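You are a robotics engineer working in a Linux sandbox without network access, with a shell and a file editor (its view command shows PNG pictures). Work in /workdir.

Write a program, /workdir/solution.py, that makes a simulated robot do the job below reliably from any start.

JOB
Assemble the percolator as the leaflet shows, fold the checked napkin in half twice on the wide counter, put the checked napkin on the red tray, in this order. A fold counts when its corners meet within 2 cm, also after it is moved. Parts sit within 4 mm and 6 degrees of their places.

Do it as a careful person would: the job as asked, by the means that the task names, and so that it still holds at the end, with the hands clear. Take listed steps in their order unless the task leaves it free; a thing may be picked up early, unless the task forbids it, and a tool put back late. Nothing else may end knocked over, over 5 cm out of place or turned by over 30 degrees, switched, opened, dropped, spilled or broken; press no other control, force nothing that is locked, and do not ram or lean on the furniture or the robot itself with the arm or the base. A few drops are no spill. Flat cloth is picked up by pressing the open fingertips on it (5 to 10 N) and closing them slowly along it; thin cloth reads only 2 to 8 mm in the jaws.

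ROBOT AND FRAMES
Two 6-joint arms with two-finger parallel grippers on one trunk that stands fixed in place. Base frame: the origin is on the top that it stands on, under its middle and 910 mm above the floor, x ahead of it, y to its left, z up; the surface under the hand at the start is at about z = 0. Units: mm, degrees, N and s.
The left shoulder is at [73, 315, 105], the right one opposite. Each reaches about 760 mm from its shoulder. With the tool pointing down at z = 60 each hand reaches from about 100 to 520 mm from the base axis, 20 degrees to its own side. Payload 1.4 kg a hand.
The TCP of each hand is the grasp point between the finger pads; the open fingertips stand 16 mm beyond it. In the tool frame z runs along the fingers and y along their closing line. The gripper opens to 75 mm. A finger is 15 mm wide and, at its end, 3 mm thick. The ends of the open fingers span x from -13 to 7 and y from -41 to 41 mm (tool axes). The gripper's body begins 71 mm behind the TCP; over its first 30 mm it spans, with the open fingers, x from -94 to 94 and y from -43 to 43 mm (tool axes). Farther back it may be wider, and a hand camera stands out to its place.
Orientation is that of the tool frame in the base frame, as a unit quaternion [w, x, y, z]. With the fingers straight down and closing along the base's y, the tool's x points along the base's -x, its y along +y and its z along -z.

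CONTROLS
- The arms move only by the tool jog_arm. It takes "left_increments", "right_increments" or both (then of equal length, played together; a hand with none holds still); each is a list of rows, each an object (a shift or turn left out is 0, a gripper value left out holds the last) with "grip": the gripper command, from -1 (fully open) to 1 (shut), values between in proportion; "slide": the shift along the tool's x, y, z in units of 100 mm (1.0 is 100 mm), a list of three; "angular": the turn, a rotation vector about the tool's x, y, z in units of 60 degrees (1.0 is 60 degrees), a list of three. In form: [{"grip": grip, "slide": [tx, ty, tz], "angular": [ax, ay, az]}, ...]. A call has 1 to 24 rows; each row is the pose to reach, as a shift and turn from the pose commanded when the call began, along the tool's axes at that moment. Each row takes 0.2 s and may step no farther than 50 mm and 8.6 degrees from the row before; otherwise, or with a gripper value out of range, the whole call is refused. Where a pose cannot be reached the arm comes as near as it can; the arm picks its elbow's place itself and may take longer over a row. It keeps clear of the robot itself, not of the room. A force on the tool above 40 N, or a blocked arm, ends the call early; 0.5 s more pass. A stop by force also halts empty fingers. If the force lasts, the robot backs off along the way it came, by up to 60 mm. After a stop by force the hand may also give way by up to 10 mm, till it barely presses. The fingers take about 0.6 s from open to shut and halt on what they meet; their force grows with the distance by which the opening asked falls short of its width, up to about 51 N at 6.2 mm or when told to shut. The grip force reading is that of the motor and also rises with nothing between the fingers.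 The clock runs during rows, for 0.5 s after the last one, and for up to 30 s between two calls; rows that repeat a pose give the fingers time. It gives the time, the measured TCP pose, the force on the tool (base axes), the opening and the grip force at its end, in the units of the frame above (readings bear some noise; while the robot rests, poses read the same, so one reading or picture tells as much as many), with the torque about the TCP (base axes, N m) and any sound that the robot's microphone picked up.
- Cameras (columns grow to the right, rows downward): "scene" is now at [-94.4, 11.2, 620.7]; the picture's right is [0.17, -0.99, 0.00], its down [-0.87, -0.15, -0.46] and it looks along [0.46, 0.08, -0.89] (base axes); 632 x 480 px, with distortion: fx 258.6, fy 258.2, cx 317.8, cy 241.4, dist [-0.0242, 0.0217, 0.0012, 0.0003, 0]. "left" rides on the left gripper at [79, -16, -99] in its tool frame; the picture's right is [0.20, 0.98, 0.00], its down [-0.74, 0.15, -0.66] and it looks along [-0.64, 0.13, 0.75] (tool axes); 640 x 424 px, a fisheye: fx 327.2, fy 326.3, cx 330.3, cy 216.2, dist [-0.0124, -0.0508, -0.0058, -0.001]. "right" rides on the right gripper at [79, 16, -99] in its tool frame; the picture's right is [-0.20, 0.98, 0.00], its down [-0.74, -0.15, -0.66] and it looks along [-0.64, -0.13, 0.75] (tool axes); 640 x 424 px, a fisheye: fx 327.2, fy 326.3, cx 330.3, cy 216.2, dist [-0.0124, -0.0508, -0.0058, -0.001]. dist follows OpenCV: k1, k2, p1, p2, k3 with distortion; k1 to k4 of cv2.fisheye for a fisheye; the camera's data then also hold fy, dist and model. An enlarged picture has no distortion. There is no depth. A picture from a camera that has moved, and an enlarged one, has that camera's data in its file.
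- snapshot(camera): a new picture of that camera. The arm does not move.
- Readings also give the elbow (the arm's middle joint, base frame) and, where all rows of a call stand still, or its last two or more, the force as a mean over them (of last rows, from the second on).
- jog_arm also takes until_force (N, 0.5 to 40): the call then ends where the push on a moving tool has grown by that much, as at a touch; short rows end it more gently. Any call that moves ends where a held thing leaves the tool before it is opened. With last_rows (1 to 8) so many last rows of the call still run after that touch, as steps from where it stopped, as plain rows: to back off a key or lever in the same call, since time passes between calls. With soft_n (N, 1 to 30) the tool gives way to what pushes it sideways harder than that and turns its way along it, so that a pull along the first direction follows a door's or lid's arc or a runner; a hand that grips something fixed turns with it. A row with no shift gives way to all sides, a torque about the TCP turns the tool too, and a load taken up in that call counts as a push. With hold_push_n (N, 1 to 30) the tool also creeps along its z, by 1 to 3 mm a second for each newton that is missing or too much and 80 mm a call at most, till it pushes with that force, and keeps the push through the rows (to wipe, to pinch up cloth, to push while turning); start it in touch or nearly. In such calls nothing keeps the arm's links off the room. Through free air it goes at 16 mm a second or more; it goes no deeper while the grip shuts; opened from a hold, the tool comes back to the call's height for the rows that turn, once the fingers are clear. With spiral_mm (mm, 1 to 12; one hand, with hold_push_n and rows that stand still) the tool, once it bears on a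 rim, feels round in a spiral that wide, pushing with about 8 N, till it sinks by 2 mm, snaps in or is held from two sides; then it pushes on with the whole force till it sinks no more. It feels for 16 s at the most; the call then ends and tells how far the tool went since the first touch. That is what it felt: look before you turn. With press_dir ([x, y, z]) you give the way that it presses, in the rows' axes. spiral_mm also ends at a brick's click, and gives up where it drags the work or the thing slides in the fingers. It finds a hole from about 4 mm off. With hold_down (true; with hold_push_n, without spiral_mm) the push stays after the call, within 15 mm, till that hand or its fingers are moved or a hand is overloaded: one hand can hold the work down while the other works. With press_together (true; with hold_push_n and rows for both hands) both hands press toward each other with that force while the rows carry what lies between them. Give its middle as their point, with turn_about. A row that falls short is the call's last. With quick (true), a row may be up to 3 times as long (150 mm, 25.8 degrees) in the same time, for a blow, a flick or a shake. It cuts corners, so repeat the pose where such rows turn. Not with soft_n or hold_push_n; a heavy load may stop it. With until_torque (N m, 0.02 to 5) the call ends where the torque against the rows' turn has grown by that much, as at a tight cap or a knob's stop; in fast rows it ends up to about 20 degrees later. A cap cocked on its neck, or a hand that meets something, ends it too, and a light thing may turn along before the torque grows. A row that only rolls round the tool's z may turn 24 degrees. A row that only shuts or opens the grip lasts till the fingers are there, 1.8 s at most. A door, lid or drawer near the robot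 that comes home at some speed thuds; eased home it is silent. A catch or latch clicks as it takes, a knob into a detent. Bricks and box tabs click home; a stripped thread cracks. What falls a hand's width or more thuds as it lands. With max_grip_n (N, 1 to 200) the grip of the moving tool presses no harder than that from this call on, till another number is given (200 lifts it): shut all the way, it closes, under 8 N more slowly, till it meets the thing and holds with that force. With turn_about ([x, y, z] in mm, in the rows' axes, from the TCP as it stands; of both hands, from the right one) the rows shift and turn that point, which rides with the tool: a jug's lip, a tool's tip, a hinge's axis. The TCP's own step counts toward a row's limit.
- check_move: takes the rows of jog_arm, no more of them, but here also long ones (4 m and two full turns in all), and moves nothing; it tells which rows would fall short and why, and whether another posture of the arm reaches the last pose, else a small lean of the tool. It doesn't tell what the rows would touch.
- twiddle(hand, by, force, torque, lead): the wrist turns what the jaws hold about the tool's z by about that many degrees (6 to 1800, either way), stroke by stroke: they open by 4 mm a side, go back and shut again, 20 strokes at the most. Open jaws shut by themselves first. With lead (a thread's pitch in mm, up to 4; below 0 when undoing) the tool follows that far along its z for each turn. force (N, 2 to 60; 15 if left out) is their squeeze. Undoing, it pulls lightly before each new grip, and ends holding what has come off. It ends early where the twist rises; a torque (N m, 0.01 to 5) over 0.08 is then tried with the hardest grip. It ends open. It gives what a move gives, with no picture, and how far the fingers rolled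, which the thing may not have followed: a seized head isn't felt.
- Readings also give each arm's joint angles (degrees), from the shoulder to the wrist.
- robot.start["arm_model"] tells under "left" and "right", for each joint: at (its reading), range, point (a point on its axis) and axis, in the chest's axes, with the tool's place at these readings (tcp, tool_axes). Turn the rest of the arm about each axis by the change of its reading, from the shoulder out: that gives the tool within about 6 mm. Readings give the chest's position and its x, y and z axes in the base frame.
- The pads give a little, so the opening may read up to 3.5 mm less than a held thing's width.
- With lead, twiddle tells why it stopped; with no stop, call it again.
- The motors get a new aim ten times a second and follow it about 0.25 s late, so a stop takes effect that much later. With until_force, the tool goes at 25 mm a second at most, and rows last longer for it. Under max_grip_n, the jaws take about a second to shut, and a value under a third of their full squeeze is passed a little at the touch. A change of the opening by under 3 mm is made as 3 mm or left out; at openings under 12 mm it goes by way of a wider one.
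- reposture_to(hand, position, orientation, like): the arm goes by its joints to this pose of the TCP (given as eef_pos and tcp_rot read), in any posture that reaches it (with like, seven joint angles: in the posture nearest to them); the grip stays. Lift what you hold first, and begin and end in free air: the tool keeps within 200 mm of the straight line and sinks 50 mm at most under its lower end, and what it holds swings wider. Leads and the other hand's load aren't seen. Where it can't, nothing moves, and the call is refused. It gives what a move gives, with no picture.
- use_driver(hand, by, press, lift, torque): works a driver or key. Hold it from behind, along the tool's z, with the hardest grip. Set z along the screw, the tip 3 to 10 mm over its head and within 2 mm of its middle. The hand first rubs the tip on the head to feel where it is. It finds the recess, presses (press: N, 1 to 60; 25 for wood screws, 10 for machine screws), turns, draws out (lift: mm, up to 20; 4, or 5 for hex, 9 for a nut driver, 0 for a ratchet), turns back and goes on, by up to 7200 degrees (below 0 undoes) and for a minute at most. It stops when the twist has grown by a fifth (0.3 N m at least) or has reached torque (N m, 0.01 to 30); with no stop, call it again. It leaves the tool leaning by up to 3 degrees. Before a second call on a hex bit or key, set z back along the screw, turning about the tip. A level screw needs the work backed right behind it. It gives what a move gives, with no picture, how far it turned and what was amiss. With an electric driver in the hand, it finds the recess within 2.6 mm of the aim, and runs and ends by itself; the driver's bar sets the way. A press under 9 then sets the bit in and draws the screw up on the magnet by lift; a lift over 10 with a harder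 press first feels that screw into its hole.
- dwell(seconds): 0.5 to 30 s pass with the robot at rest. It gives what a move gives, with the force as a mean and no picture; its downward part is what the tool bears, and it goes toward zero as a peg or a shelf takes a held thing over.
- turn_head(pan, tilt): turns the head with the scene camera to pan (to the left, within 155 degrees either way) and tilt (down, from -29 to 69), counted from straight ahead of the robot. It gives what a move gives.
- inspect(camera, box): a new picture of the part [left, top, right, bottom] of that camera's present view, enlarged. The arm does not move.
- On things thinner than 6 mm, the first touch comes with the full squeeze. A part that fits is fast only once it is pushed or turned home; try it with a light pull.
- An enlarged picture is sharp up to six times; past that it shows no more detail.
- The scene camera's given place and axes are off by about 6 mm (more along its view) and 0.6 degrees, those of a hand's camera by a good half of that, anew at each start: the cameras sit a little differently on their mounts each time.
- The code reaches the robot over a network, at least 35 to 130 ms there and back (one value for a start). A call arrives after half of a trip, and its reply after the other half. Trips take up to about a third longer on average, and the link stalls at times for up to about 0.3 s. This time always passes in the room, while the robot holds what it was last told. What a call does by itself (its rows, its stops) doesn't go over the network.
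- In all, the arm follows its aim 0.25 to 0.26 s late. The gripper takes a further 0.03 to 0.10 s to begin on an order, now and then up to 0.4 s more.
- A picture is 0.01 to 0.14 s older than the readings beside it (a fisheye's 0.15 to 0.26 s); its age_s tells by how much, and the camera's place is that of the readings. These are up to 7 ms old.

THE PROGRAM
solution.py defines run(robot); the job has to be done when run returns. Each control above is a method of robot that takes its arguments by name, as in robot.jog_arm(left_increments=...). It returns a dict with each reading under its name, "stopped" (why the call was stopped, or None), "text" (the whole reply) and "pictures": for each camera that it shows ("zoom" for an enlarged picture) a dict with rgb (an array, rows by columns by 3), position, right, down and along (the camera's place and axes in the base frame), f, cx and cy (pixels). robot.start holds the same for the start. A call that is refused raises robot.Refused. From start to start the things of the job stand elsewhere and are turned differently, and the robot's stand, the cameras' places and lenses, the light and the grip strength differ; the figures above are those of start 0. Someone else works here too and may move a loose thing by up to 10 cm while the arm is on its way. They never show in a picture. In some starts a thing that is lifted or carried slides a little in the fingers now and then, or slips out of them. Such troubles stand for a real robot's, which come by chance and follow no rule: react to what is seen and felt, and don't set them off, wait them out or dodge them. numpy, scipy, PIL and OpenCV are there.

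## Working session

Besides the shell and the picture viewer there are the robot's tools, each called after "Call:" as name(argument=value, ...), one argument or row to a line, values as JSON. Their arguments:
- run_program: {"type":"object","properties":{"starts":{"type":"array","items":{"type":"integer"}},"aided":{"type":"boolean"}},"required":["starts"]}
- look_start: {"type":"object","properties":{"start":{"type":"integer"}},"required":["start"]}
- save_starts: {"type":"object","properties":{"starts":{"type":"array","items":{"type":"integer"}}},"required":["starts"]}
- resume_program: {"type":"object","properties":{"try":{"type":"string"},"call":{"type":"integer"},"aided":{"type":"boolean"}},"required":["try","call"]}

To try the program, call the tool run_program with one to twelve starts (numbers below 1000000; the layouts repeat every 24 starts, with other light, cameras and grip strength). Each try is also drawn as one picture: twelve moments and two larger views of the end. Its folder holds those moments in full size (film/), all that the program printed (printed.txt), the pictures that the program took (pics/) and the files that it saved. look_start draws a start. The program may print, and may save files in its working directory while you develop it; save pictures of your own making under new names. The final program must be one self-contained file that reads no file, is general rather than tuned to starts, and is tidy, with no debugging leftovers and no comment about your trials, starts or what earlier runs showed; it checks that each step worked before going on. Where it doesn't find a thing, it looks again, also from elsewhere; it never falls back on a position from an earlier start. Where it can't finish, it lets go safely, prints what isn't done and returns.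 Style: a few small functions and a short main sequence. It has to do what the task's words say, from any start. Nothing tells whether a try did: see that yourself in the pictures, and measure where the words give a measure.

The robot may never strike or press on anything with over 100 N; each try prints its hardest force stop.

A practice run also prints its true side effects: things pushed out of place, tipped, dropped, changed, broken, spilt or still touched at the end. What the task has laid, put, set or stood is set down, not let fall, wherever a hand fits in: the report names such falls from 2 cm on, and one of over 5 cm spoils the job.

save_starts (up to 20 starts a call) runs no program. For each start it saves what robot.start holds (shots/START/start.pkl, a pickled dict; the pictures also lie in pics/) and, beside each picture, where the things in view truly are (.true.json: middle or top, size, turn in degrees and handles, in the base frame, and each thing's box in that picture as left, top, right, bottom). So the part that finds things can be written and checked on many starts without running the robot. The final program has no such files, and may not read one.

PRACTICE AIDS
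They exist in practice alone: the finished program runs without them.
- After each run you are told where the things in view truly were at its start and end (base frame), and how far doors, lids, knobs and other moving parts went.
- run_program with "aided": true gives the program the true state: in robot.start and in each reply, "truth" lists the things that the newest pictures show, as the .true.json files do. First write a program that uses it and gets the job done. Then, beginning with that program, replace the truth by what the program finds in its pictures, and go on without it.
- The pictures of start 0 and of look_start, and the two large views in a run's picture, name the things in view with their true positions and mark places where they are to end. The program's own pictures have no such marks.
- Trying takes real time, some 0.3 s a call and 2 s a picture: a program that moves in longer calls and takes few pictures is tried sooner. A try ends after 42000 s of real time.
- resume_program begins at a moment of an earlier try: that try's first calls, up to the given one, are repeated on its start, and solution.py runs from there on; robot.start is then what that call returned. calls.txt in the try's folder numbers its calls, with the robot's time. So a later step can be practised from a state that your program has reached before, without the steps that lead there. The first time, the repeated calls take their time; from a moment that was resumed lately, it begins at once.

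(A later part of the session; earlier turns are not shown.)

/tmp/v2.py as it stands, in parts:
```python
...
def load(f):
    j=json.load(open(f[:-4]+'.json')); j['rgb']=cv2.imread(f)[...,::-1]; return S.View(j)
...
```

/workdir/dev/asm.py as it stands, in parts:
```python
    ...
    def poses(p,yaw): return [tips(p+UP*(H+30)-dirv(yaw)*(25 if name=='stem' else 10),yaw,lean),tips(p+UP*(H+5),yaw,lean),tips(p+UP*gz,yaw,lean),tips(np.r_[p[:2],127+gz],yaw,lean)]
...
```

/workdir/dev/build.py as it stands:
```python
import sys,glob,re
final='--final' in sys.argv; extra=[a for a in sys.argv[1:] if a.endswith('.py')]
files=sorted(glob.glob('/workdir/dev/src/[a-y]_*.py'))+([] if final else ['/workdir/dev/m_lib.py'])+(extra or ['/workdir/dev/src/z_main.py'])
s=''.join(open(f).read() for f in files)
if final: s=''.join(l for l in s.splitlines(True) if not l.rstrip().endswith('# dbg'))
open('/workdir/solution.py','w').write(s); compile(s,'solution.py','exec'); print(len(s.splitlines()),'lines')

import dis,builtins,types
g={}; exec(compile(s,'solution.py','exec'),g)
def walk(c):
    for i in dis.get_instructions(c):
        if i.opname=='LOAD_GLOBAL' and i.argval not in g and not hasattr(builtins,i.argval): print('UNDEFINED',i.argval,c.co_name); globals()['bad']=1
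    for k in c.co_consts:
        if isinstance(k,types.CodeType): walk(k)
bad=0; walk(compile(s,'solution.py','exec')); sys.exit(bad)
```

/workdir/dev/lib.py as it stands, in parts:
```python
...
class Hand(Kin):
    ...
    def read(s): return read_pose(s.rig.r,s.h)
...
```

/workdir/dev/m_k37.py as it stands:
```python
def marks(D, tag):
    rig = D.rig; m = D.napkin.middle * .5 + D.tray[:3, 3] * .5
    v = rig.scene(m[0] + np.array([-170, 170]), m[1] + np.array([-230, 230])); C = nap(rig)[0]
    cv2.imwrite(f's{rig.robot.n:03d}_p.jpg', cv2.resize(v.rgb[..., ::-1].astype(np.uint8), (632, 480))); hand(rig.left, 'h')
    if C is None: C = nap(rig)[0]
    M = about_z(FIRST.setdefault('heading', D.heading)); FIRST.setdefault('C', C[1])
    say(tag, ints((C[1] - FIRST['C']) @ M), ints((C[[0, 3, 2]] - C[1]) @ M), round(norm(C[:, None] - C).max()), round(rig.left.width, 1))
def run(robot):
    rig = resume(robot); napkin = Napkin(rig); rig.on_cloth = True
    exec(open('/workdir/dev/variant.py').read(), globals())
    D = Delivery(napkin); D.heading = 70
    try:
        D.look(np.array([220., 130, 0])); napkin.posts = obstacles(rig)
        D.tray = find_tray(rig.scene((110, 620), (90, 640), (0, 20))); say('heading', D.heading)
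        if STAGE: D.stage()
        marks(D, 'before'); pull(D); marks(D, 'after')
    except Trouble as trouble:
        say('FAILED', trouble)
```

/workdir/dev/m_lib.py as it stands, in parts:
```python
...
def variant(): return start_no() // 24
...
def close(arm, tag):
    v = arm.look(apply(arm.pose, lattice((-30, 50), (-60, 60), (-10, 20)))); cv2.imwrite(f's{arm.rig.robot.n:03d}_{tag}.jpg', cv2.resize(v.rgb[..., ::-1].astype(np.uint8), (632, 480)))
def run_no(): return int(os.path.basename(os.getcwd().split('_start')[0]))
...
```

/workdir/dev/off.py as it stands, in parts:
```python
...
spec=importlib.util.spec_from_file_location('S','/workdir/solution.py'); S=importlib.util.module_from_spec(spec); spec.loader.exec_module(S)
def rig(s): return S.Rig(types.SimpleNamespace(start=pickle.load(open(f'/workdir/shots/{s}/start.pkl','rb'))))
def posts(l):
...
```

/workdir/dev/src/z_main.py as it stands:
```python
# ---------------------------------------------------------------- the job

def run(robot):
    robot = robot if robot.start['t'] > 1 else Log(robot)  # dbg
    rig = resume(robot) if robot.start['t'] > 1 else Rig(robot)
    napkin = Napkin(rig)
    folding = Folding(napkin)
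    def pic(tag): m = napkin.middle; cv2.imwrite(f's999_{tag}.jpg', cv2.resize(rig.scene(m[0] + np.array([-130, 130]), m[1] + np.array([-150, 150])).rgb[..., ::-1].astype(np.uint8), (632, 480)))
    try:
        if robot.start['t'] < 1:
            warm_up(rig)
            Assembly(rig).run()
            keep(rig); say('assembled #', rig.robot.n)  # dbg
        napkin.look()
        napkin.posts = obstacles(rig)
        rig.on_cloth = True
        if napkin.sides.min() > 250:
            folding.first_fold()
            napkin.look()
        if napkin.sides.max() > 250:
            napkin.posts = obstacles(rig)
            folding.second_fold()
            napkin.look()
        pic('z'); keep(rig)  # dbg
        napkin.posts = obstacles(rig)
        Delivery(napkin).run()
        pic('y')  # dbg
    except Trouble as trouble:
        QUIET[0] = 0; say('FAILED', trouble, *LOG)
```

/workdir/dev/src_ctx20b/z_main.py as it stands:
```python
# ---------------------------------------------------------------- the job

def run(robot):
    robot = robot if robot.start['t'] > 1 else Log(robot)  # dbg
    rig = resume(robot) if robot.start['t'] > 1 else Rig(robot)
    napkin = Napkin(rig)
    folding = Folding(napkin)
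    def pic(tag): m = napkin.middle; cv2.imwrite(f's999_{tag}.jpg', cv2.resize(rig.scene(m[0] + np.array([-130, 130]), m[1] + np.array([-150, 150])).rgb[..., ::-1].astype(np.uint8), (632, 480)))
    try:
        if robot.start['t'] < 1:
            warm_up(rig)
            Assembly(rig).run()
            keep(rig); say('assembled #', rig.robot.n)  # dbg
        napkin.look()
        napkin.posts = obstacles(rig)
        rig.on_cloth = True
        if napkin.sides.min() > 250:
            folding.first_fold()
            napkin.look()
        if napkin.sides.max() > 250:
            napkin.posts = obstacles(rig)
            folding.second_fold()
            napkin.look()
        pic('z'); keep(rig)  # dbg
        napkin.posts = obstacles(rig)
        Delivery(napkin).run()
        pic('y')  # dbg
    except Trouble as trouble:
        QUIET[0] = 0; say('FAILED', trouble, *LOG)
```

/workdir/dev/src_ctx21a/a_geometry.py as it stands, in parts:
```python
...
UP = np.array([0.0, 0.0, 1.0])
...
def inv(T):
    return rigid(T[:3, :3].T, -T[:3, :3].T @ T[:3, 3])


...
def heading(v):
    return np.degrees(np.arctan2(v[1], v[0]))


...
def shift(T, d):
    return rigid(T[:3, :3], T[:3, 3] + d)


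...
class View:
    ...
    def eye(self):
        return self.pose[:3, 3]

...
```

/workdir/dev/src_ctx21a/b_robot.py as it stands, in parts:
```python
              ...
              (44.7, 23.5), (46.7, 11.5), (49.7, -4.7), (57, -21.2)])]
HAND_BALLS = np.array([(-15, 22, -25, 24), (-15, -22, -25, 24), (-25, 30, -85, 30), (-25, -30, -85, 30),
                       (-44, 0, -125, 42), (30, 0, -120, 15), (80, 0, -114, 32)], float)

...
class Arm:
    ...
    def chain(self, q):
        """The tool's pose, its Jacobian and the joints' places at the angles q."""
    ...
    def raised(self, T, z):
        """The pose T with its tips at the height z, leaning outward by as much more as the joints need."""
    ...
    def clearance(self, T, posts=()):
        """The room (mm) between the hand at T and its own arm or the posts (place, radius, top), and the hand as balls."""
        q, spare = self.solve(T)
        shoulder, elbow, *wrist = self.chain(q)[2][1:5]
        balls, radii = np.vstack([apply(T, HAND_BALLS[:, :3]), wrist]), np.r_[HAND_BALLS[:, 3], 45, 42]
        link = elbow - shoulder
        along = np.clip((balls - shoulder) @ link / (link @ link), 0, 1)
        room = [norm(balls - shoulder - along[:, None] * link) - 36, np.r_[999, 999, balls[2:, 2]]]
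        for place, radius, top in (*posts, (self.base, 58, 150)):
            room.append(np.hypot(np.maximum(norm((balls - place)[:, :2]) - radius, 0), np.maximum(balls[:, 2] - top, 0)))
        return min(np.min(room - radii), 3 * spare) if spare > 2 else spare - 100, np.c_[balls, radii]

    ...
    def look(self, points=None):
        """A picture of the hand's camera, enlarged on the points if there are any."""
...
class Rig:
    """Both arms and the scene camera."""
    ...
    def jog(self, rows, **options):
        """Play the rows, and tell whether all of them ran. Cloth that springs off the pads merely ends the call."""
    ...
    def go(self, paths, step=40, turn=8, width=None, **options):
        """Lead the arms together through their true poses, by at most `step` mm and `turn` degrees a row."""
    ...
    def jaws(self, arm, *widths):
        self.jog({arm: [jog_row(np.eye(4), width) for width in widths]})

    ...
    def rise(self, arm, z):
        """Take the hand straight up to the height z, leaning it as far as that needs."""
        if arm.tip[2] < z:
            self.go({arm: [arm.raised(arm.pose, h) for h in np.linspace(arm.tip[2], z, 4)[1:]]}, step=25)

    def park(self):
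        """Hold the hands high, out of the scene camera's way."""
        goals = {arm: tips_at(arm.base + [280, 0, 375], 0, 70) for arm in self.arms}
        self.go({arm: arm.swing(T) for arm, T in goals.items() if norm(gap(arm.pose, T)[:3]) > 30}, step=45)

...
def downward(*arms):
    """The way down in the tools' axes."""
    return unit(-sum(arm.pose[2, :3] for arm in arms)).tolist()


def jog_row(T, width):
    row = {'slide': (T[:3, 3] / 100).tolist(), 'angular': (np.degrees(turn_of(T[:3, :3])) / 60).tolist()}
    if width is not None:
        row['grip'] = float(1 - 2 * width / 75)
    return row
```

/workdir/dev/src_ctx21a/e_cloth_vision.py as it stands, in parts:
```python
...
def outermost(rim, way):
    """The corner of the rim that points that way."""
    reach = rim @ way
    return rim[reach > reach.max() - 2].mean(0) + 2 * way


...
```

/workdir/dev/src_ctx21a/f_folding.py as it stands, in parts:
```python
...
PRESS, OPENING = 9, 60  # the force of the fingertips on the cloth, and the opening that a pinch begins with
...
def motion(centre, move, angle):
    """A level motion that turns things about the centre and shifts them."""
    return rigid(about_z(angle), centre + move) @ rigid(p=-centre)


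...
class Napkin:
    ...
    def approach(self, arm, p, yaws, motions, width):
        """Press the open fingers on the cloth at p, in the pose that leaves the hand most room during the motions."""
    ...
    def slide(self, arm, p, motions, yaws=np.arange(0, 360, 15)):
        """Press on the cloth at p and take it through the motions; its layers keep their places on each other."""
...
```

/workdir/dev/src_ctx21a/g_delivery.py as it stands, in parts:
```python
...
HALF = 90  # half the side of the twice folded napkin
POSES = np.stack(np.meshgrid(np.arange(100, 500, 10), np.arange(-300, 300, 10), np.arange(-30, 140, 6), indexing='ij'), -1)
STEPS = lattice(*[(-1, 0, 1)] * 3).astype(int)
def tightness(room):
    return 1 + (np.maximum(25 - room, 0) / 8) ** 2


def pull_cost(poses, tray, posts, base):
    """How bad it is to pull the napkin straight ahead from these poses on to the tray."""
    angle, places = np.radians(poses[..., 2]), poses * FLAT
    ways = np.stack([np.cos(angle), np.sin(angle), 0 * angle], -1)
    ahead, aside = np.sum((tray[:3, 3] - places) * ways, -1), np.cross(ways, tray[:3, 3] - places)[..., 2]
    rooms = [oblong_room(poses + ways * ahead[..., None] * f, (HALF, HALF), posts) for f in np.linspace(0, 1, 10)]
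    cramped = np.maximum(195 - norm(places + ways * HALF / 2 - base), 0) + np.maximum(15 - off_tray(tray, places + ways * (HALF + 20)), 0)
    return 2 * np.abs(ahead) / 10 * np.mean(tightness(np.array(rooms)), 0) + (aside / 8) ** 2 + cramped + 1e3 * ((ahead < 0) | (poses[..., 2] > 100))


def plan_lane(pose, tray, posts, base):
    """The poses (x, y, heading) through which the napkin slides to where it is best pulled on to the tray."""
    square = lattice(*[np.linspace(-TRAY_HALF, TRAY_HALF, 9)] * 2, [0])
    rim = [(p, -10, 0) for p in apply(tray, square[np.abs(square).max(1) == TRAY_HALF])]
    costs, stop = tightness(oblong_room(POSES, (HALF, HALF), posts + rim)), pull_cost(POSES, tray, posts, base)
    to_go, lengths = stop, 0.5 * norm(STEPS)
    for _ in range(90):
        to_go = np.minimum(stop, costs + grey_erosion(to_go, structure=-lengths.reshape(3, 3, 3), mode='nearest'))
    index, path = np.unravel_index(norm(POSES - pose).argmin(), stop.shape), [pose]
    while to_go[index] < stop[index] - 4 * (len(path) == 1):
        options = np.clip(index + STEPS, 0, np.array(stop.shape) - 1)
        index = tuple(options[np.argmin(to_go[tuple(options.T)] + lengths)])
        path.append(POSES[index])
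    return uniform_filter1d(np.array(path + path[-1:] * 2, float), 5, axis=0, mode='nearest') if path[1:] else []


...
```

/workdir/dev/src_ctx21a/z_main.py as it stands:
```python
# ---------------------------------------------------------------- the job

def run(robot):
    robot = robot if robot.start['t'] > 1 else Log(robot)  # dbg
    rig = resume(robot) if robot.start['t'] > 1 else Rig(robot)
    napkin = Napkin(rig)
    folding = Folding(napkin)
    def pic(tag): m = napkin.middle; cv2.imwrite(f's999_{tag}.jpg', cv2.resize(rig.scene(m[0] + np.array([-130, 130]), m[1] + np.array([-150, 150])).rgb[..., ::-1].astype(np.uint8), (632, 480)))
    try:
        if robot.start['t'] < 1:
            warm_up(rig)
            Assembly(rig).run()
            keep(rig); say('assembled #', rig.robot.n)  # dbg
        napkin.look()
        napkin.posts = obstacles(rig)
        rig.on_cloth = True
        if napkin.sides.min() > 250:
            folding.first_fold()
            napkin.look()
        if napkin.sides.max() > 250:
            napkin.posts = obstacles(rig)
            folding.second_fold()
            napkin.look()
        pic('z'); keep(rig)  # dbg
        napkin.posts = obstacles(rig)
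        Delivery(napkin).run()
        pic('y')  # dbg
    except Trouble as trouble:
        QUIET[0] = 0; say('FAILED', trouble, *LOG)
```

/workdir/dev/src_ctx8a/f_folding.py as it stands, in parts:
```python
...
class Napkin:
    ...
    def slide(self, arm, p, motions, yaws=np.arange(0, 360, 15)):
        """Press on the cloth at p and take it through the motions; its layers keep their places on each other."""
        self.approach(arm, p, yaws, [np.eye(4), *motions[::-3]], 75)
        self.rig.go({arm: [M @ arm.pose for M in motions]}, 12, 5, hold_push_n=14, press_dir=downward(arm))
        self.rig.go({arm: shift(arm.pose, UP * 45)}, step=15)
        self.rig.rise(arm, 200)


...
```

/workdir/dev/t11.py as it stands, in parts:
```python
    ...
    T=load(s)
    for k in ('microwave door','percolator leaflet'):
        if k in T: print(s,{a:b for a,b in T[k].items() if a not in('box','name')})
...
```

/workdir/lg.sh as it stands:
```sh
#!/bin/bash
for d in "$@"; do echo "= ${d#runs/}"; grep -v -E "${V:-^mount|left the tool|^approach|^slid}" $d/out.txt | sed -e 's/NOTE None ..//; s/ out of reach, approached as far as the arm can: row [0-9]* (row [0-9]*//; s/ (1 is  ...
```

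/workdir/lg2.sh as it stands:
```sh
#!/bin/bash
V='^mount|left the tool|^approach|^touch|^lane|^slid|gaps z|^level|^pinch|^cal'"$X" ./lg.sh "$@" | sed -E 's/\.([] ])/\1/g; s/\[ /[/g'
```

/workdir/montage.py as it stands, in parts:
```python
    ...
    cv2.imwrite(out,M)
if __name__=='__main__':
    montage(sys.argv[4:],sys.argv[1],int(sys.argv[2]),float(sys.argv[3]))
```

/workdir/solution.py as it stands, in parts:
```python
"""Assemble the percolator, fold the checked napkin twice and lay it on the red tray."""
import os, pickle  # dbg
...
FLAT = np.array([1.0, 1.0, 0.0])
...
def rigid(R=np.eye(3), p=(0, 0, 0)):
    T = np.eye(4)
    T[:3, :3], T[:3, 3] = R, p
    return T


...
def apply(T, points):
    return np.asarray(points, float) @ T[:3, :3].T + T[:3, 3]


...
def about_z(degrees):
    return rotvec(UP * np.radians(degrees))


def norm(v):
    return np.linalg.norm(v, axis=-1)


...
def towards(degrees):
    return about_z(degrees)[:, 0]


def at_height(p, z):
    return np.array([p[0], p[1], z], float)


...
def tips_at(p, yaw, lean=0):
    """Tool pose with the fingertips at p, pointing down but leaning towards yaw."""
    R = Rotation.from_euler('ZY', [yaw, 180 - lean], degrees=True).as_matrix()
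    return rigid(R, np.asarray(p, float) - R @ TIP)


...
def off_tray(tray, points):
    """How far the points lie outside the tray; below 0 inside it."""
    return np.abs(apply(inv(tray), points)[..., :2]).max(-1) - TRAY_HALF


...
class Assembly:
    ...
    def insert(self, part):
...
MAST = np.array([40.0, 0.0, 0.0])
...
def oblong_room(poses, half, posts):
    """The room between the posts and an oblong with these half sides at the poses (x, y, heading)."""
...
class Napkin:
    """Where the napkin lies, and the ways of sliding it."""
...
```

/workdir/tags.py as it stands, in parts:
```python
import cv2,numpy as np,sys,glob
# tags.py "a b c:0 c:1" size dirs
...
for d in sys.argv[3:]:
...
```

View /workdir/pics/m.png

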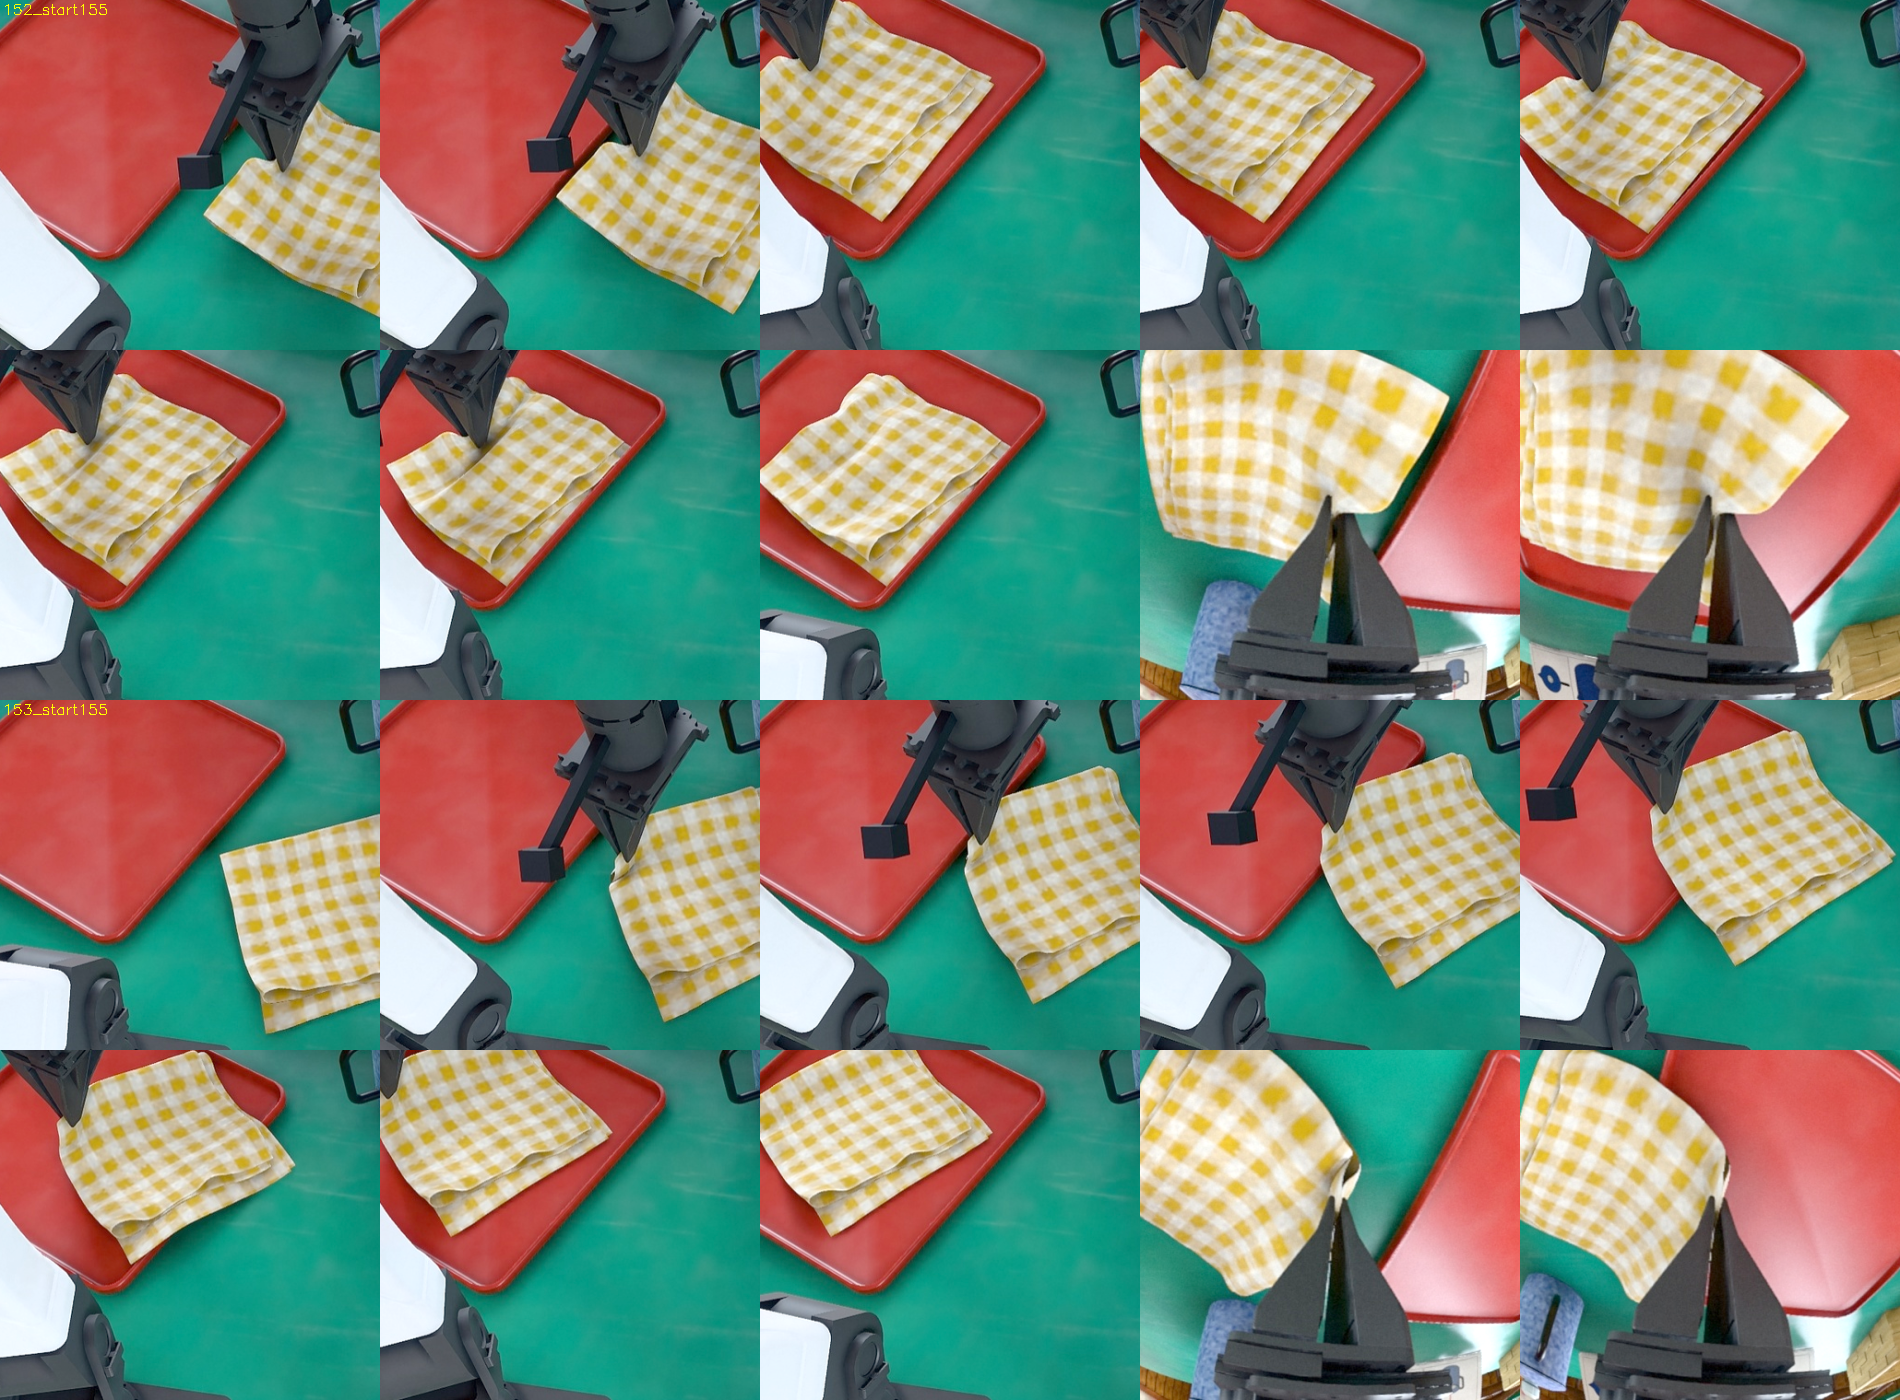

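```bash
cd /workdir
python3 - <<'E'
import re
p='dev/src/b_robot.py'; s=open(p).read()
s=s.replace("""HAND_BALLS = np.array([(-15, 22, -25, 24), (-15, -22, -25, 24), (-25, 30, -85, 30), (-25, -30, -85, 30),
                       (-44, 0, -125, 42), (30, 0, -120, 15), (80, 0, -114, 32)], float)""",
"""HAND_BALLS = np.array([(-15, 22, -25, 24), (-15, -22, -25, 24), (-20, 34, -72, 26), (-20, -34, -72, 26),
                       (-68, 32, -74, 26), (-68, -32, -74, 26), (-50, 0, -110, 42), (30, 0, -120, 15), (80, 0, -114, 32)], float)""")
s=s.replace("""        shoulder, elbow, *wrist = self.chain(q)[2][1:5]
        balls, radii = np.vstack([apply(T, HAND_BALLS[:, :3]), wrist]), np.r_[HAND_BALLS[:, 3], 45, 42]
""","""        _, J, (_, shoulder, elbow, *wrist, _) = self.chain(q)
        balls = np.vstack([apply(T, HAND_BALLS[:, :3]), *wrist, apply(T, WRIST) + 60 * J[3:, 4]])
        radii = np.r_[HAND_BALLS[:, 3], 45, 42, 38]
""")
s=s.replace("HAND_BALLS = np","WRIST = np.array([-44, 0, -178])\nHAND_BALLS = np")
open(p,'w').write(s)
p='dev/src/g_delivery.py'; s=open(p).read()
a=s.index('def pull_cost'); b=s.index('def plan_lane')
s=s[:a]+'''def towed(poses, goal, share):
    """Where the napkin gets to from these poses (x, y, heading) on that share of a straight tow by its closed corner."""
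    diagonal = np.exp(1j * np.radians(poses[..., 2] + 45))
    grip = poses[..., 0] + 1j * poses[..., 1] + TOW * diagonal
    way = np.exp(1j * np.angle(complex(*goal[:2]) - grip))
    length = share * (np.abs(complex(*goal[:2]) - grip) + TOW)
    skew = np.angle(diagonal / way)
    turn = 2 * np.arctan(np.tan(skew / 2) * np.exp(-length / 145)) - skew
    middle = grip + way * length - TOW * diagonal * np.exp(1j * turn)
    return np.stack([middle.real, middle.imag, poses[..., 2] + np.degrees(turn)], -1)


def pull_cost(poses, tray, posts, base):
    """How bad it is to tow the napkin from these poses on to the tray."""
    path = np.array([towed(poses, tray[:3, 3], share) for share in np.linspace(0, 1, 10)])
    angle, places, change = np.radians(poses[..., 2] + 45), poses * FLAT, path[-1] - poses
    ways = np.stack([np.cos(angle), np.sin(angle), 0 * angle], -1)
    cramped = np.maximum(195 - norm(places + ways * TOW - base), 0) + np.maximum(12 - off_tray(tray, places + ways * 138), 0)
    return norm(change * FLAT) / 5 * np.mean(tightness(oblong_room(path, (HALF, HALF), posts)), 0) + (change[..., 2] / SKEW) ** 2 + 3 * cramped


'''+s[b:]
s=s.replace("POSES = np","TOW = 90  # from its middle to where it is towed\nSKEW = 3\nPOSES = np")
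open(p,'w').write(s)
E
python3 dev/build.py; cat > dev/lanes.py <<'E'
import sys,json,glob,pickle; sys.path.insert(0,'/workdir')
import solution as S
from solution import *
from multiprocessing import Pool
def layout(s):
    d=json.load(open(glob.glob(f'/workdir/shots/{s}/**/*scene*.true.json',recursive=True)[0])); d=d if isinstance(d,list) else d.get('things',d)
    g=lambda n:[t for t in d if t['name']==n and 'centre' in t][0]
    t=g('percolator'); pot=at_height(t['centre'],0)+9.5*towards(t['yaw']); h=-towards(t['yaw']); tr=g('red tray'); front=g('microwave door')['centre'][1]+10
    posts=[(pot,44,118),(pot,10,150),(pot+65*h,15,110),(pot-50*h,10,118),(MAST,30,600),(np.array([330,front-5000,0]),5000,300),(np.array([295,front-20,0]),70,300)]
    return posts,rigid(about_z(tr['yaw']),at_height(tr['centre'],0)),d
class R: pass
def rig_of(s):
    r=R(); r.start=pickle.load(open(f'/workdir/shots/{s}/start.pkl','rb')); return Rig(r)
def one(s):
    posts,tray,_=layout(s); rig=rig_of(s); N=Napkin(rig); N.posts=posts; B=N.barriers
    path=plan_lane(np.array([270.,-150,8]),tray,B,rig.left.base); e=path[-1]
    tow=np.array([towed(e,tray[:3,3],f) for f in np.linspace(0,1,20)]); way=towards(e[2]+45); g=e*FLAT+way*110
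    hand=max(rig.left.clearance(tips_at(g,e[2]+45+a,l),posts)[0] for a in (-90,90) for l in (0,-15,15,-30,30))
    return f'{s} pot {posts[0][0][:2].round()} tray {tray[:2,3].round()} end {e.round()} slide {oblong_room(path,(90,90),B).min():.0f} tow {oblong_room(tow,(90,90),B).min():.0f} turn {tow[-1,2]-e[2]:.0f} r {norm(g-rig.left.base):.0f} off {off_tray(tray,e*FLAT+way*138):.0f} hand {hand:.0f}'.replace('.','')
if __name__=='__main__':
    with Pool(4) as p: print('\n'.join(p.map(one,range(24))))
E
nproc; time python3 dev/lanes.py
```

```text
1717 lines
2
0 pot [356 109] tray [307 360] end [160  80  24] slide 22 tow -9 turn -8 r 182 off 33 hand 17
1 pot [280  50] tray [324 306] end [490  60  84] slide 21 tow 6 turn -6 r 392 off 13 hand 44
2 pot [422  62] tray [316 294] end [190  30  18] slide 32 tow 24 turn 2 r 249 off 12 hand 54
3 pot [435 113] tray [339 412] end [230 130  24] slide 45 tow 26 turn -0 r 220 off 21 hand 47
4 pot [401 135] tray [344 381] end [170  90  18] slide 27 tow 6 turn -5 r 195 off 34 hand 24
5 pot [377  96] tray [333 397] end [180 100  18] slide 31 tow 6 turn -0 r 198 off 50 hand 26
6 pot [405 118] tray [347 410] end [190 100  18] slide 30 tow 12 turn 0 r 207 off 36 hand 34
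7 pot [317 105] tray [345 328] end [490 160 102] slide 20 tow -6 turn -21 r 347 off -34 hand 26
8 pot [324  39] tray [309 294] end [490 120  66] slide 14 tow 12 turn 31 r 398 off 6 hand 63
9 pot [403 114] tray [301 355] end [180  60  24] slide 30 tow 15 turn -2 r 211 off 14 hand 42
10 pot [364 203] tray [259 432] end [170  40  30] slide 13 tow -17 turn 3 r 207 off 132 hand 28
11 pot [413  78] tray [330 393] end [220 130  24] slide 31 tow 27 turn -2 r 210 off 17 hand 37
12 pot [430  47] tray [302 297] end [220  20  30] slide 34 tow 23 turn -2 r 256 off 18 hand 63
13 pot [329  91] tray [324 351] end [490 180 102] slide 23 tow 4 turn -17 r 343 off -26 hand 44
14 pot [437  21] tray [454 257] end [210 110 -12] slide 33 tow 22 turn -2 r 275 off 12 hand 63
15 pot [422  76] tray [292 380] end [220  90  30] slide 37 tow 28 turn 1 r 215 off 13 hand 46
16 pot [410  34] tray [346 261] end [170  10   0] slide 10 tow 8 turn 12 r 283 off 11 hand 46
17 pot [345 129] tray [347 333] end [160 170 -30] slide -5 tow -21 turn 33 r 230 off -2 hand 19
18 pot [448  67] tray [297 299] end [220   0  30] slide 27 tow 33 turn 1 r 270 off 13 hand 63
19 pot [379 105] tray [357 337] end [160 140 -24] slide 6 tow 3 turn 30 r 236 off 7 hand 35
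20 pot [380 114] tray [388 350] end [170 170 -24] slide 3 tow 1 turn 23 r 231 off 8 hand 39
21 pot [334  58] tray [342 292] end [150 130 -30] slide 6 tow -2 turn 32 r 242 off 6 hand 35
22 pot [393 100] tray [322 367] end [190 100  24] slide 29 tow 13 turn -7 r 196 off 17 hand 24
23 pot [341  80] tray [320 348] end [170 150 -18] slide 7 tow 3 turn 32 r 231 off 8 hand 39
real	0m7.985s
user	0m14.163s
sys	0m1.311s
```

```bash
cd /workdir && cat > dev/variant.py <<'E'
STAGE = False
def tow(self, deep, opening):
    rig, napkin, arm = self.rig, self.napkin, self.rig.left; way = towards(self.heading + 45)
    K = outermost(napkin.rim, way); K = K + (rig.lens.eye - K) * FLAT * 10 / 620
    pose = at_height(napkin.middle, self.heading)
    motions = [motion(napkin.middle, (step - pose) * FLAT, step[2] - pose[2]) for step in (towed(pose, self.tray[:3, 3], f) for f in np.linspace(0.1, 1, 10))]
    napkin.approach(arm, K + way * (opening / 2 - deep), heading(way) + np.array([-90, 90]), [shift(M, UP * 30) for M in motions[::3]], opening)
    close(arm, 'g')
    rows = [jog_row(inv(arm.pose) @ shift(arm.pose, way * (max(width, 8) - opening) / 2), width) for width in (*range(opening, 12, -4), 0, 0, 0)]
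    rig.jog({arm: rows}, hold_push_n=PRESS, press_dir=downward(arm)); held = arm.pose; marks(self, 'rolled'); close(arm, 'g')
    rig.go({arm: shift(held, UP * 40)}, step=10); marks(self, 'lifted')
    for part in (motions[:2], motions[2:5], motions[5:]):
        rig.go({arm: [arm.raised(M @ held, 30) for M in part]}, step=8); marks(self, 'on')
    rig.go({arm: arm.raised(motions[-1] @ held, 14)}, step=8)
    rig.jaws(arm, 20, 40, 60)
    rig.rise(arm, 200); rig.park()
def pull(self):
    rig, napkin, arm = self.rig, self.napkin, self.rig.left
    m = napkin.middle
    napkin.slide(arm, m, [motion(m, np.array([-72, 15, 0]) * f, -90 * f) for f in np.linspace(.1, 1, 12)])
    self.heading -= 85; self.look(m); marks(self, 'turned')
    tow(self, *{154: (32, 48), 155: (22, 40)}[run_no()])
E
python3 dev/build.py dev/m_k37.py
```

```text
1706 lines
UNDEFINED STAGE run
UNDEFINED pull run
```

Call:
resume_program(
  try="143_start155",
  call=489,
  aided=true,
)

```text
start 155: the program ran to its end; ended at 710 s after 73 calls; force stops 0; side effects: none; picture: runs/154_start155/film.png
truly, at the start (base frame, mm): percolator middle [404.0, 77.0, 58.0], turned 5.0 degrees; pump stem middle [363.0, 315.0, 56.0], turned -113.0 degrees; coil spring middle [336.0, 396.0, 12.0], turned -113.0 degrees; coffee strainer middle [417.0, 429.0, 22.0], turned -113.0 degrees; spreader disc middle [295.0, 480.0, 10.0], turned -113.0 degrees; percolator lid middle [254.0, 362.0, 24.0], turned -113.0 degrees; checked napkin middle [370.0, -179.0, 0.0], its own corners [[169.0, -30.0, 1.0], [223.0, -369.0, 1.0], [562.0, -322.0, 1.0], [508.0, 17.0, 1.0]], 100% lying open; wide counter top [400.0, 70.0, 0.0], turned -90.0 degrees; red tray top [330.0, 393.0, 4.0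], turned -113.0 degrees; red tray middle [330.0, 393.0, 6.0], turned -113.0 degrees; microwave door middle [481.0, -493.0, 144.0], turned to 0.0 degrees (shut 0.0, open 100.0); microwave time dial middle [236.0, -468.0, 149.0], turned to 0.0 degrees (shut 0.0, open 330.0); microwave stop button middle [258.0, -477.0, 47.0], slid to -0.0 (shut 0.0, open 2.0); percolator leaflet middle [710.0, 234.0, 133.0], turned -89.0 degrees; microwave turntable middle [472.0, -663.0, 49.0], turned to 0.0 degrees (shut 0.0, open 90.0)
truly, at the end (base frame, mm): percolator middle [415.0, 111.0, 58.0], turned -49.0 degrees; percolator lid middle [421.0, 104.0, 129.0], turned 110.0 degrees; checked napkin middle [361.0, 404.0, 7.0], its own corners [[340.0, 303.0, 9.0], [339.0, 285.0, 5.0], [332.0, 290.0, 6.0], [333.0, 306.0, 7.0]], 28% lying open; wide counter top [400.0, 70.0, 0.0], turned -90.0 degrees; red tray top [330.0, 393.0, 4.0], turned -113.0 degrees; microwave time dial middle [236.0, -468.0, 149.0], turned to 0.0 degrees (shut 0.0, open 330.0); microwave door middle [481.0, -493.0, 144.0], turned to 0.0 degrees (shut 0.0, open 100.0); microwave stop button middle [258.0, -477.0, 47.0], slid to -0.0 (shut 0.0, open 2.0); red tray middle [330.0, 393.0, 6.0], turned -113.0 degrees; microwave start button middle [214.0, -477.0, 47.0], slid to -0.0 (shut 0.0, open 2.0); glass dish middle [425.0, -678.0, 296.0], turned 180.0 degrees
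truly, parts that move: microwave door turns from 0 (shut) to 100 (open) degrees: 0 at the start, 0 to 0 on the way, 0 at the end; microwave time dial turns from 0 (shut) to 330 (open) degrees: 0 at the start, 0 to 0 on the way, 0 at the end; microwave stop button slides from 0 (shut) to 2 (open) mm: -0 at the start, -0 to -0 on the way, -0 at the end; microwave turntable turns from 0 (shut) to 90 (open) degrees: 0 at the start, 0 to 0 on the way, 0 at the end; microwave start button slides from 0 (shut) to 2 (open) mm: -0 at the start, -0 to -0 on the way, -0 at the end
```

Call:
resume_program(
  try="143_start155",
  call=489,
  aided=true,
)

```text
start 155: the program ran to its end; ended at 708 s after 71 calls; force stops 0; side effects: none; picture: runs/155_start155/film.png
truly, at the start (base frame, mm): percolator middle [404.0, 77.0, 58.0], turned 5.0 degrees; pump stem middle [363.0, 315.0, 56.0], turned -113.0 degrees; coil spring middle [336.0, 396.0, 12.0], turned -113.0 degrees; coffee strainer middle [417.0, 429.0, 22.0], turned -113.0 degrees; spreader disc middle [295.0, 480.0, 10.0], turned -113.0 degrees; percolator lid middle [254.0, 362.0, 24.0], turned -113.0 degrees; checked napkin middle [370.0, -179.0, 0.0], its own corners [[169.0, -30.0, 1.0], [223.0, -369.0, 1.0], [562.0, -322.0, 1.0], [508.0, 17.0, 1.0]], 100% lying open; wide counter top [400.0, 70.0, 0.0], turned -90.0 degrees; red tray top [330.0, 393.0, 4.0], turned -113.0 degrees; red tray middle [330.0, 393.0, 6.0], turned -113.0 degrees; microwave door middle [481.0, -493.0, 144.0], turned to 0.0 degrees (shut 0.0, open 100.0); microwave time dial middle [236.0, -468.0, 149.0], turned to 0.0 degrees (shut 0.0, open 330.0); microwave stop button middle [258.0, -477.0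, 47.0], slid to -0.0 (shut 0.0, open 2.0); percolator leaflet middle [710.0, 234.0, 133.0], turned -89.0 degrees; microwave turntable middle [472.0, -663.0, 49.0], turned to 0.0 degrees (shut 0.0, open 90.0)
truly, at the end (base frame, mm): percolator middle [415.0, 111.0, 58.0], turned -49.0 degrees; percolator lid middle [421.0, 104.0, 129.0], turned 110.0 degrees; checked napkin middle [364.0, 406.0, 7.0], its own corners [[339.0, 306.0, 8.0], [337.0, 285.0, 5.0], [332.0, 291.0, 6.0], [334.0, 309.0, 7.0]], 28% lying open; wide counter top [400.0, 70.0, 0.0], turned -90.0 degrees; red tray top [330.0, 393.0, 4.0], turned -113.0 degrees; microwave time dial middle [236.0, -468.0, 149.0], turned to 0.0 degrees (shut 0.0, open 330.0); microwave door middle [481.0, -493.0, 144.0], turned to 0.0 degrees (shut 0.0, open 100.0); microwave stop button middle [258.0, -477.0, 47.0], slid to -0.0 (shut 0.0, open 2.0); red tray middle [330.0, 393.0, 6.0], turned -113.0 degrees; microwave start button middle [214.0, -477.0, 47.0], slid to -0.0 (shut 0.0, open 2.0); glass dish middle [425.0, -678.0, 296.0], turned 180.0 degrees
truly, parts that move: microwave door turns from 0 (shut) to 100 (open) degrees: 0 at the start, 0 to 0 on the way, 0 at the end; microwave time dial turns from 0 (shut) to 330 (open) degrees: 0 at the start, 0 to 0 on the way, 0 at the end; microwave stop button slides from 0 (shut) to 2 (open) mm: -0 at the start, -0 to -0 on the way, -0 at the end; microwave turntable turns from 0 (shut) to 90 (open) degrees: 0 at the start, 0 to 0 on the way, 0 at the end; microwave start button slides from 0 (shut) to 2 (open) mm: -0 at the start, -0 to -0 on the way, -0 at the end
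```

```bash
cd /workdir && ./lg2.sh runs/15[45]_* && python3 tags.py "p:1 g:0 g:1 p:3 p:4 p:5 p" 275 runs/15[45]_*
```

```text
= 154_start155
look [259 153] -18 [171 176] gaps 15 16 8 9 18 15 [[-3,7],[9,-2],[2,-8],[-8,2]] z 23 # 1
heading 71.90
before [0,0,0] [[9,11,3],[4,17,2],[-6,6,1]] 18 74.70
look [189 179] -13 [178 178] gaps 15 13 5 9 18 14 [[5,3],[-1,-9],[-7,-2],[3,8]] z 22 # 42
turned [-15,232,0] [[13,-5,3],[18,-3,2],[6,6,1]] 18 74.70
rolled [-15,204,0] [[16,-8,3],[20,-3,2],[7,5,1]] 20 2.40
lifted [-24,194,0] [[17,-7,3],[20,-1,2],[5,6,1]] 20 2.40
on [7,135,0] [[19,-2,3],[20,4,2],[4,7,1]] 20 2.40
on [89,85,0] [[18,2,3],[18,9,2],[3,8,1]] 20 2.40
on [233,50,4] [[18,5,4],[18,12,2],[3,7,1]] 22 2.40
after [233,50,4] [[17,5,4],[18,12,2],[3,8,1]] 22 60.30
= 155_start155
look [259 153] -18 [171 176] gaps 15 16 8 9 18 15 [[-3,7],[9,-2],[2,-8],[-8,2]] z 23 # 1
heading 71.90
before [0,0,0] [[9,11,3],[4,17,2],[-6,6,1]] 18 74.70
look [187 179] -11 [176 178] gaps 15 14 4 8 17 15 [[5,4],[-2,-9],[-7,-3],[3,8]] z 22 # 40
turned [-15,233,0] [[13,-5,3],[17,-3,2],[5,6,0]] 17 74.70
rolled [-13,210,0] [[20,-8,3],[22,-4,2],[7,5,1]] 23 2.40
lifted [-11,207,0] [[20,-8,3],[22,-4,2],[6,4,1]] 23 2.10
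on [13,150,0] [[21,-3,3],[23,2,2],[5,6,1]] 24 2.10
on [90,91,0] [[20,2,3],[22,8,2],[3,7,0]] 23 2.40
on [233,53,4] [[20,3,3],[22,10,2],[4,7,1]] 24 2.10
after [232,52,4] [[21,5,3],[22,10,2],[4,7,1]] 24 60.30
```

View /workdir/pics/m.png

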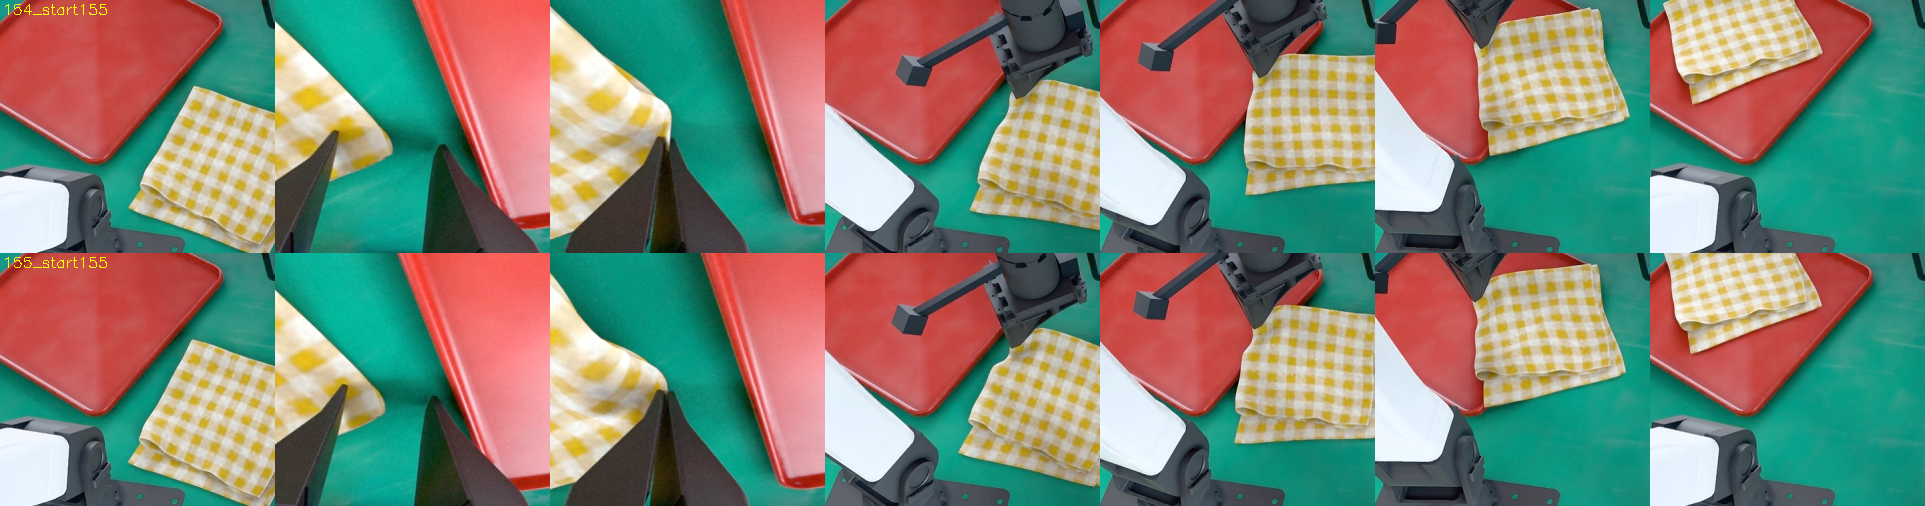

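```bash
cd /workdir && python3 - <<'E'
s=open('dev/variant.py').read()
s=s.replace("napkin.approach(arm, K + way * (opening / 2 - deep), heading(way) + np.array([-90, 90])","global PRESS; PRESS = 3\n    napkin.approach(arm, K - way * deep, heading(way) + np.array([0, 180])")
s=s.replace("jog_row(inv(arm.pose) @ shift(arm.pose, way * (max(width, 8) - opening) / 2), width)","jog_row(np.eye(4), width)").replace("hold_push_n=PRESS","hold_push_n=1")
s=s.replace("{154: (32, 48), 155: (22, 40)}","{156: (12, 52), 157: (20, 64)}").replace("[-72, 15, 0]) * f, -90 * f) for f in np.linspace(.1, 1, 12)","[-30, -10, 0]) * f, -48 * f) for f in np.linspace(.15, 1, 7)").replace("-= 85","-= 42")
open('dev/variant.py','w').write(s)
E
```

```text
(no output)
```

Call:
resume_program(
  try="143_start155",
  call=489,
  aided=true,
)

```text
start 155: the program ran to its end; ended at 722 s after 69 calls; force stops 0; side effects: none; picture: runs/156_start155/film.png
truly, at the start (base frame, mm): percolator middle [404.0, 77.0, 58.0], turned 5.0 degrees; pump stem middle [363.0, 315.0, 56.0], turned -113.0 degrees; coil spring middle [336.0, 396.0, 12.0], turned -113.0 degrees; coffee strainer middle [417.0, 429.0, 22.0], turned -113.0 degrees; spreader disc middle [295.0, 480.0, 10.0], turned -113.0 degrees; percolator lid middle [254.0, 362.0, 24.0], turned -113.0 degrees; checked napkin middle [370.0, -179.0, 0.0], its own corners [[169.0, -30.0, 1.0], [223.0, -369.0, 1.0], [562.0, -322.0, 1.0], [508.0, 17.0, 1.0]], 100% lying open; wide counter top [400.0, 70.0, 0.0], turned -90.0 degrees; red tray top [330.0, 393.0, 4.0], turned -113.0 degrees; red tray middle [330.0, 393.0, 6.0], turned -113.0 degrees; microwave door middle [481.0, -493.0, 144.0], turned to 0.0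 degrees (shut 0.0, open 100.0); microwave time dial middle [236.0, -468.0, 149.0], turned to 0.0 degrees (shut 0.0, open 330.0); microwave stop button middle [258.0, -477.0, 47.0], slid to -0.0 (shut 0.0, open 2.0); percolator leaflet middle [710.0, 234.0, 133.0], turned -89.0 degrees; microwave turntable middle [472.0, -663.0, 49.0], turned to 0.0 degrees (shut 0.0, open 90.0)
truly, at the end (base frame, mm): percolator middle [415.0, 111.0, 58.0], turned -49.0 degrees; percolator lid middle [421.0, 104.0, 129.0], turned 110.0 degrees; checked napkin middle [333.0, 410.0, 8.0], its own corners [[280.0, 321.0, 8.0], [273.0, 305.0, 5.0], [269.0, 310.0, 6.0], [275.0, 327.0, 7.0]], 27% lying open; wide counter top [400.0, 70.0, 0.0], turned -90.0 degrees; red tray top [330.0, 393.0, 4.0], turned -113.0 degrees; microwave time dial middle [236.0, -468.0, 149.0], turned to 0.0 degrees (shut 0.0, open 330.0); microwave door middle [481.0, -493.0, 144.0], turned to 0.0 degrees (shut 0.0, open 100.0); microwave stop button middle [258.0, -477.0, 47.0], slid to -0.0 (shut 0.0, open 2.0); red tray middle [330.0, 393.0, 6.0], turned -113.0 degrees; microwave start button middle [214.0, -477.0, 47.0], slid to -0.0 (shut 0.0, open 2.0); glass dish middle [425.0, -678.0, 296.0], turned 180.0 degrees
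truly, parts that move: microwave door turns from 0 (shut) to 100 (open) degrees: 0 at the start, 0 to 0 on the way, 0 at the end; microwave time dial turns from 0 (shut) to 330 (open) degrees: 0 at the start, 0 to 0 on the way, 0 at the end; microwave stop button slides from 0 (shut) to 2 (open) mm: -0 at the start, -0 to -0 on the way, -0 at the end; microwave turntable turns from 0 (shut) to 90 (open) degrees: 0 at the start, 0 to 0 on the way, 0 at the end; microwave start button slides from 0 (shut) to 2 (open) mm: -0 at the start, -0 to -0 on the way, -0 at the end
```

```bash
cd /workdir && ./lg2.sh runs/156_* && python3 tags.py "p:1 g:0 g:1 p:3 p:4 p:5 p" 275 runs/156_*
```

```text
= 156_start155
look [259 153] -18 [171 176] gaps 15 16 8 9 18 15 [[-3,7],[9,-2],[2,-8],[-8,2]] z 23 # 1
heading 71.90
before [0,0,0] [[9,11,3],[4,17,2],[-6,6,1]] 18 74.70
look [229 153] 32 [179 174] gaps 14 14 6 8 18 15 [[5,3],[-1,-9],[-7,-3],[3,9]] z 23 # 38
turned [-48,98,0] [[13,5,3],[14,11,2],[-1,8,1]] 18 74.70
rolled [-43,99,0] [[14,5,3],[15,12,2],[0,7,1]] 19 2.40
lifted [-31,105,0] [[15,5,3],[16,12,2],[1,8,1]] 20 2.40
on [17,118,0] [[15,4,3],[18,10,2],[1,8,1]] 20 2.40
on [94,130,0] [[16,0,3],[19,7,2],[2,7,1]] 20 2.40
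on [234,118,4] [[16,-2,3],[21,6,2],[4,5,1]] 22 2.40
after [232,119,4] [[17,-2,3],[22,5,2],[4,5,1]] 22 60.60
```

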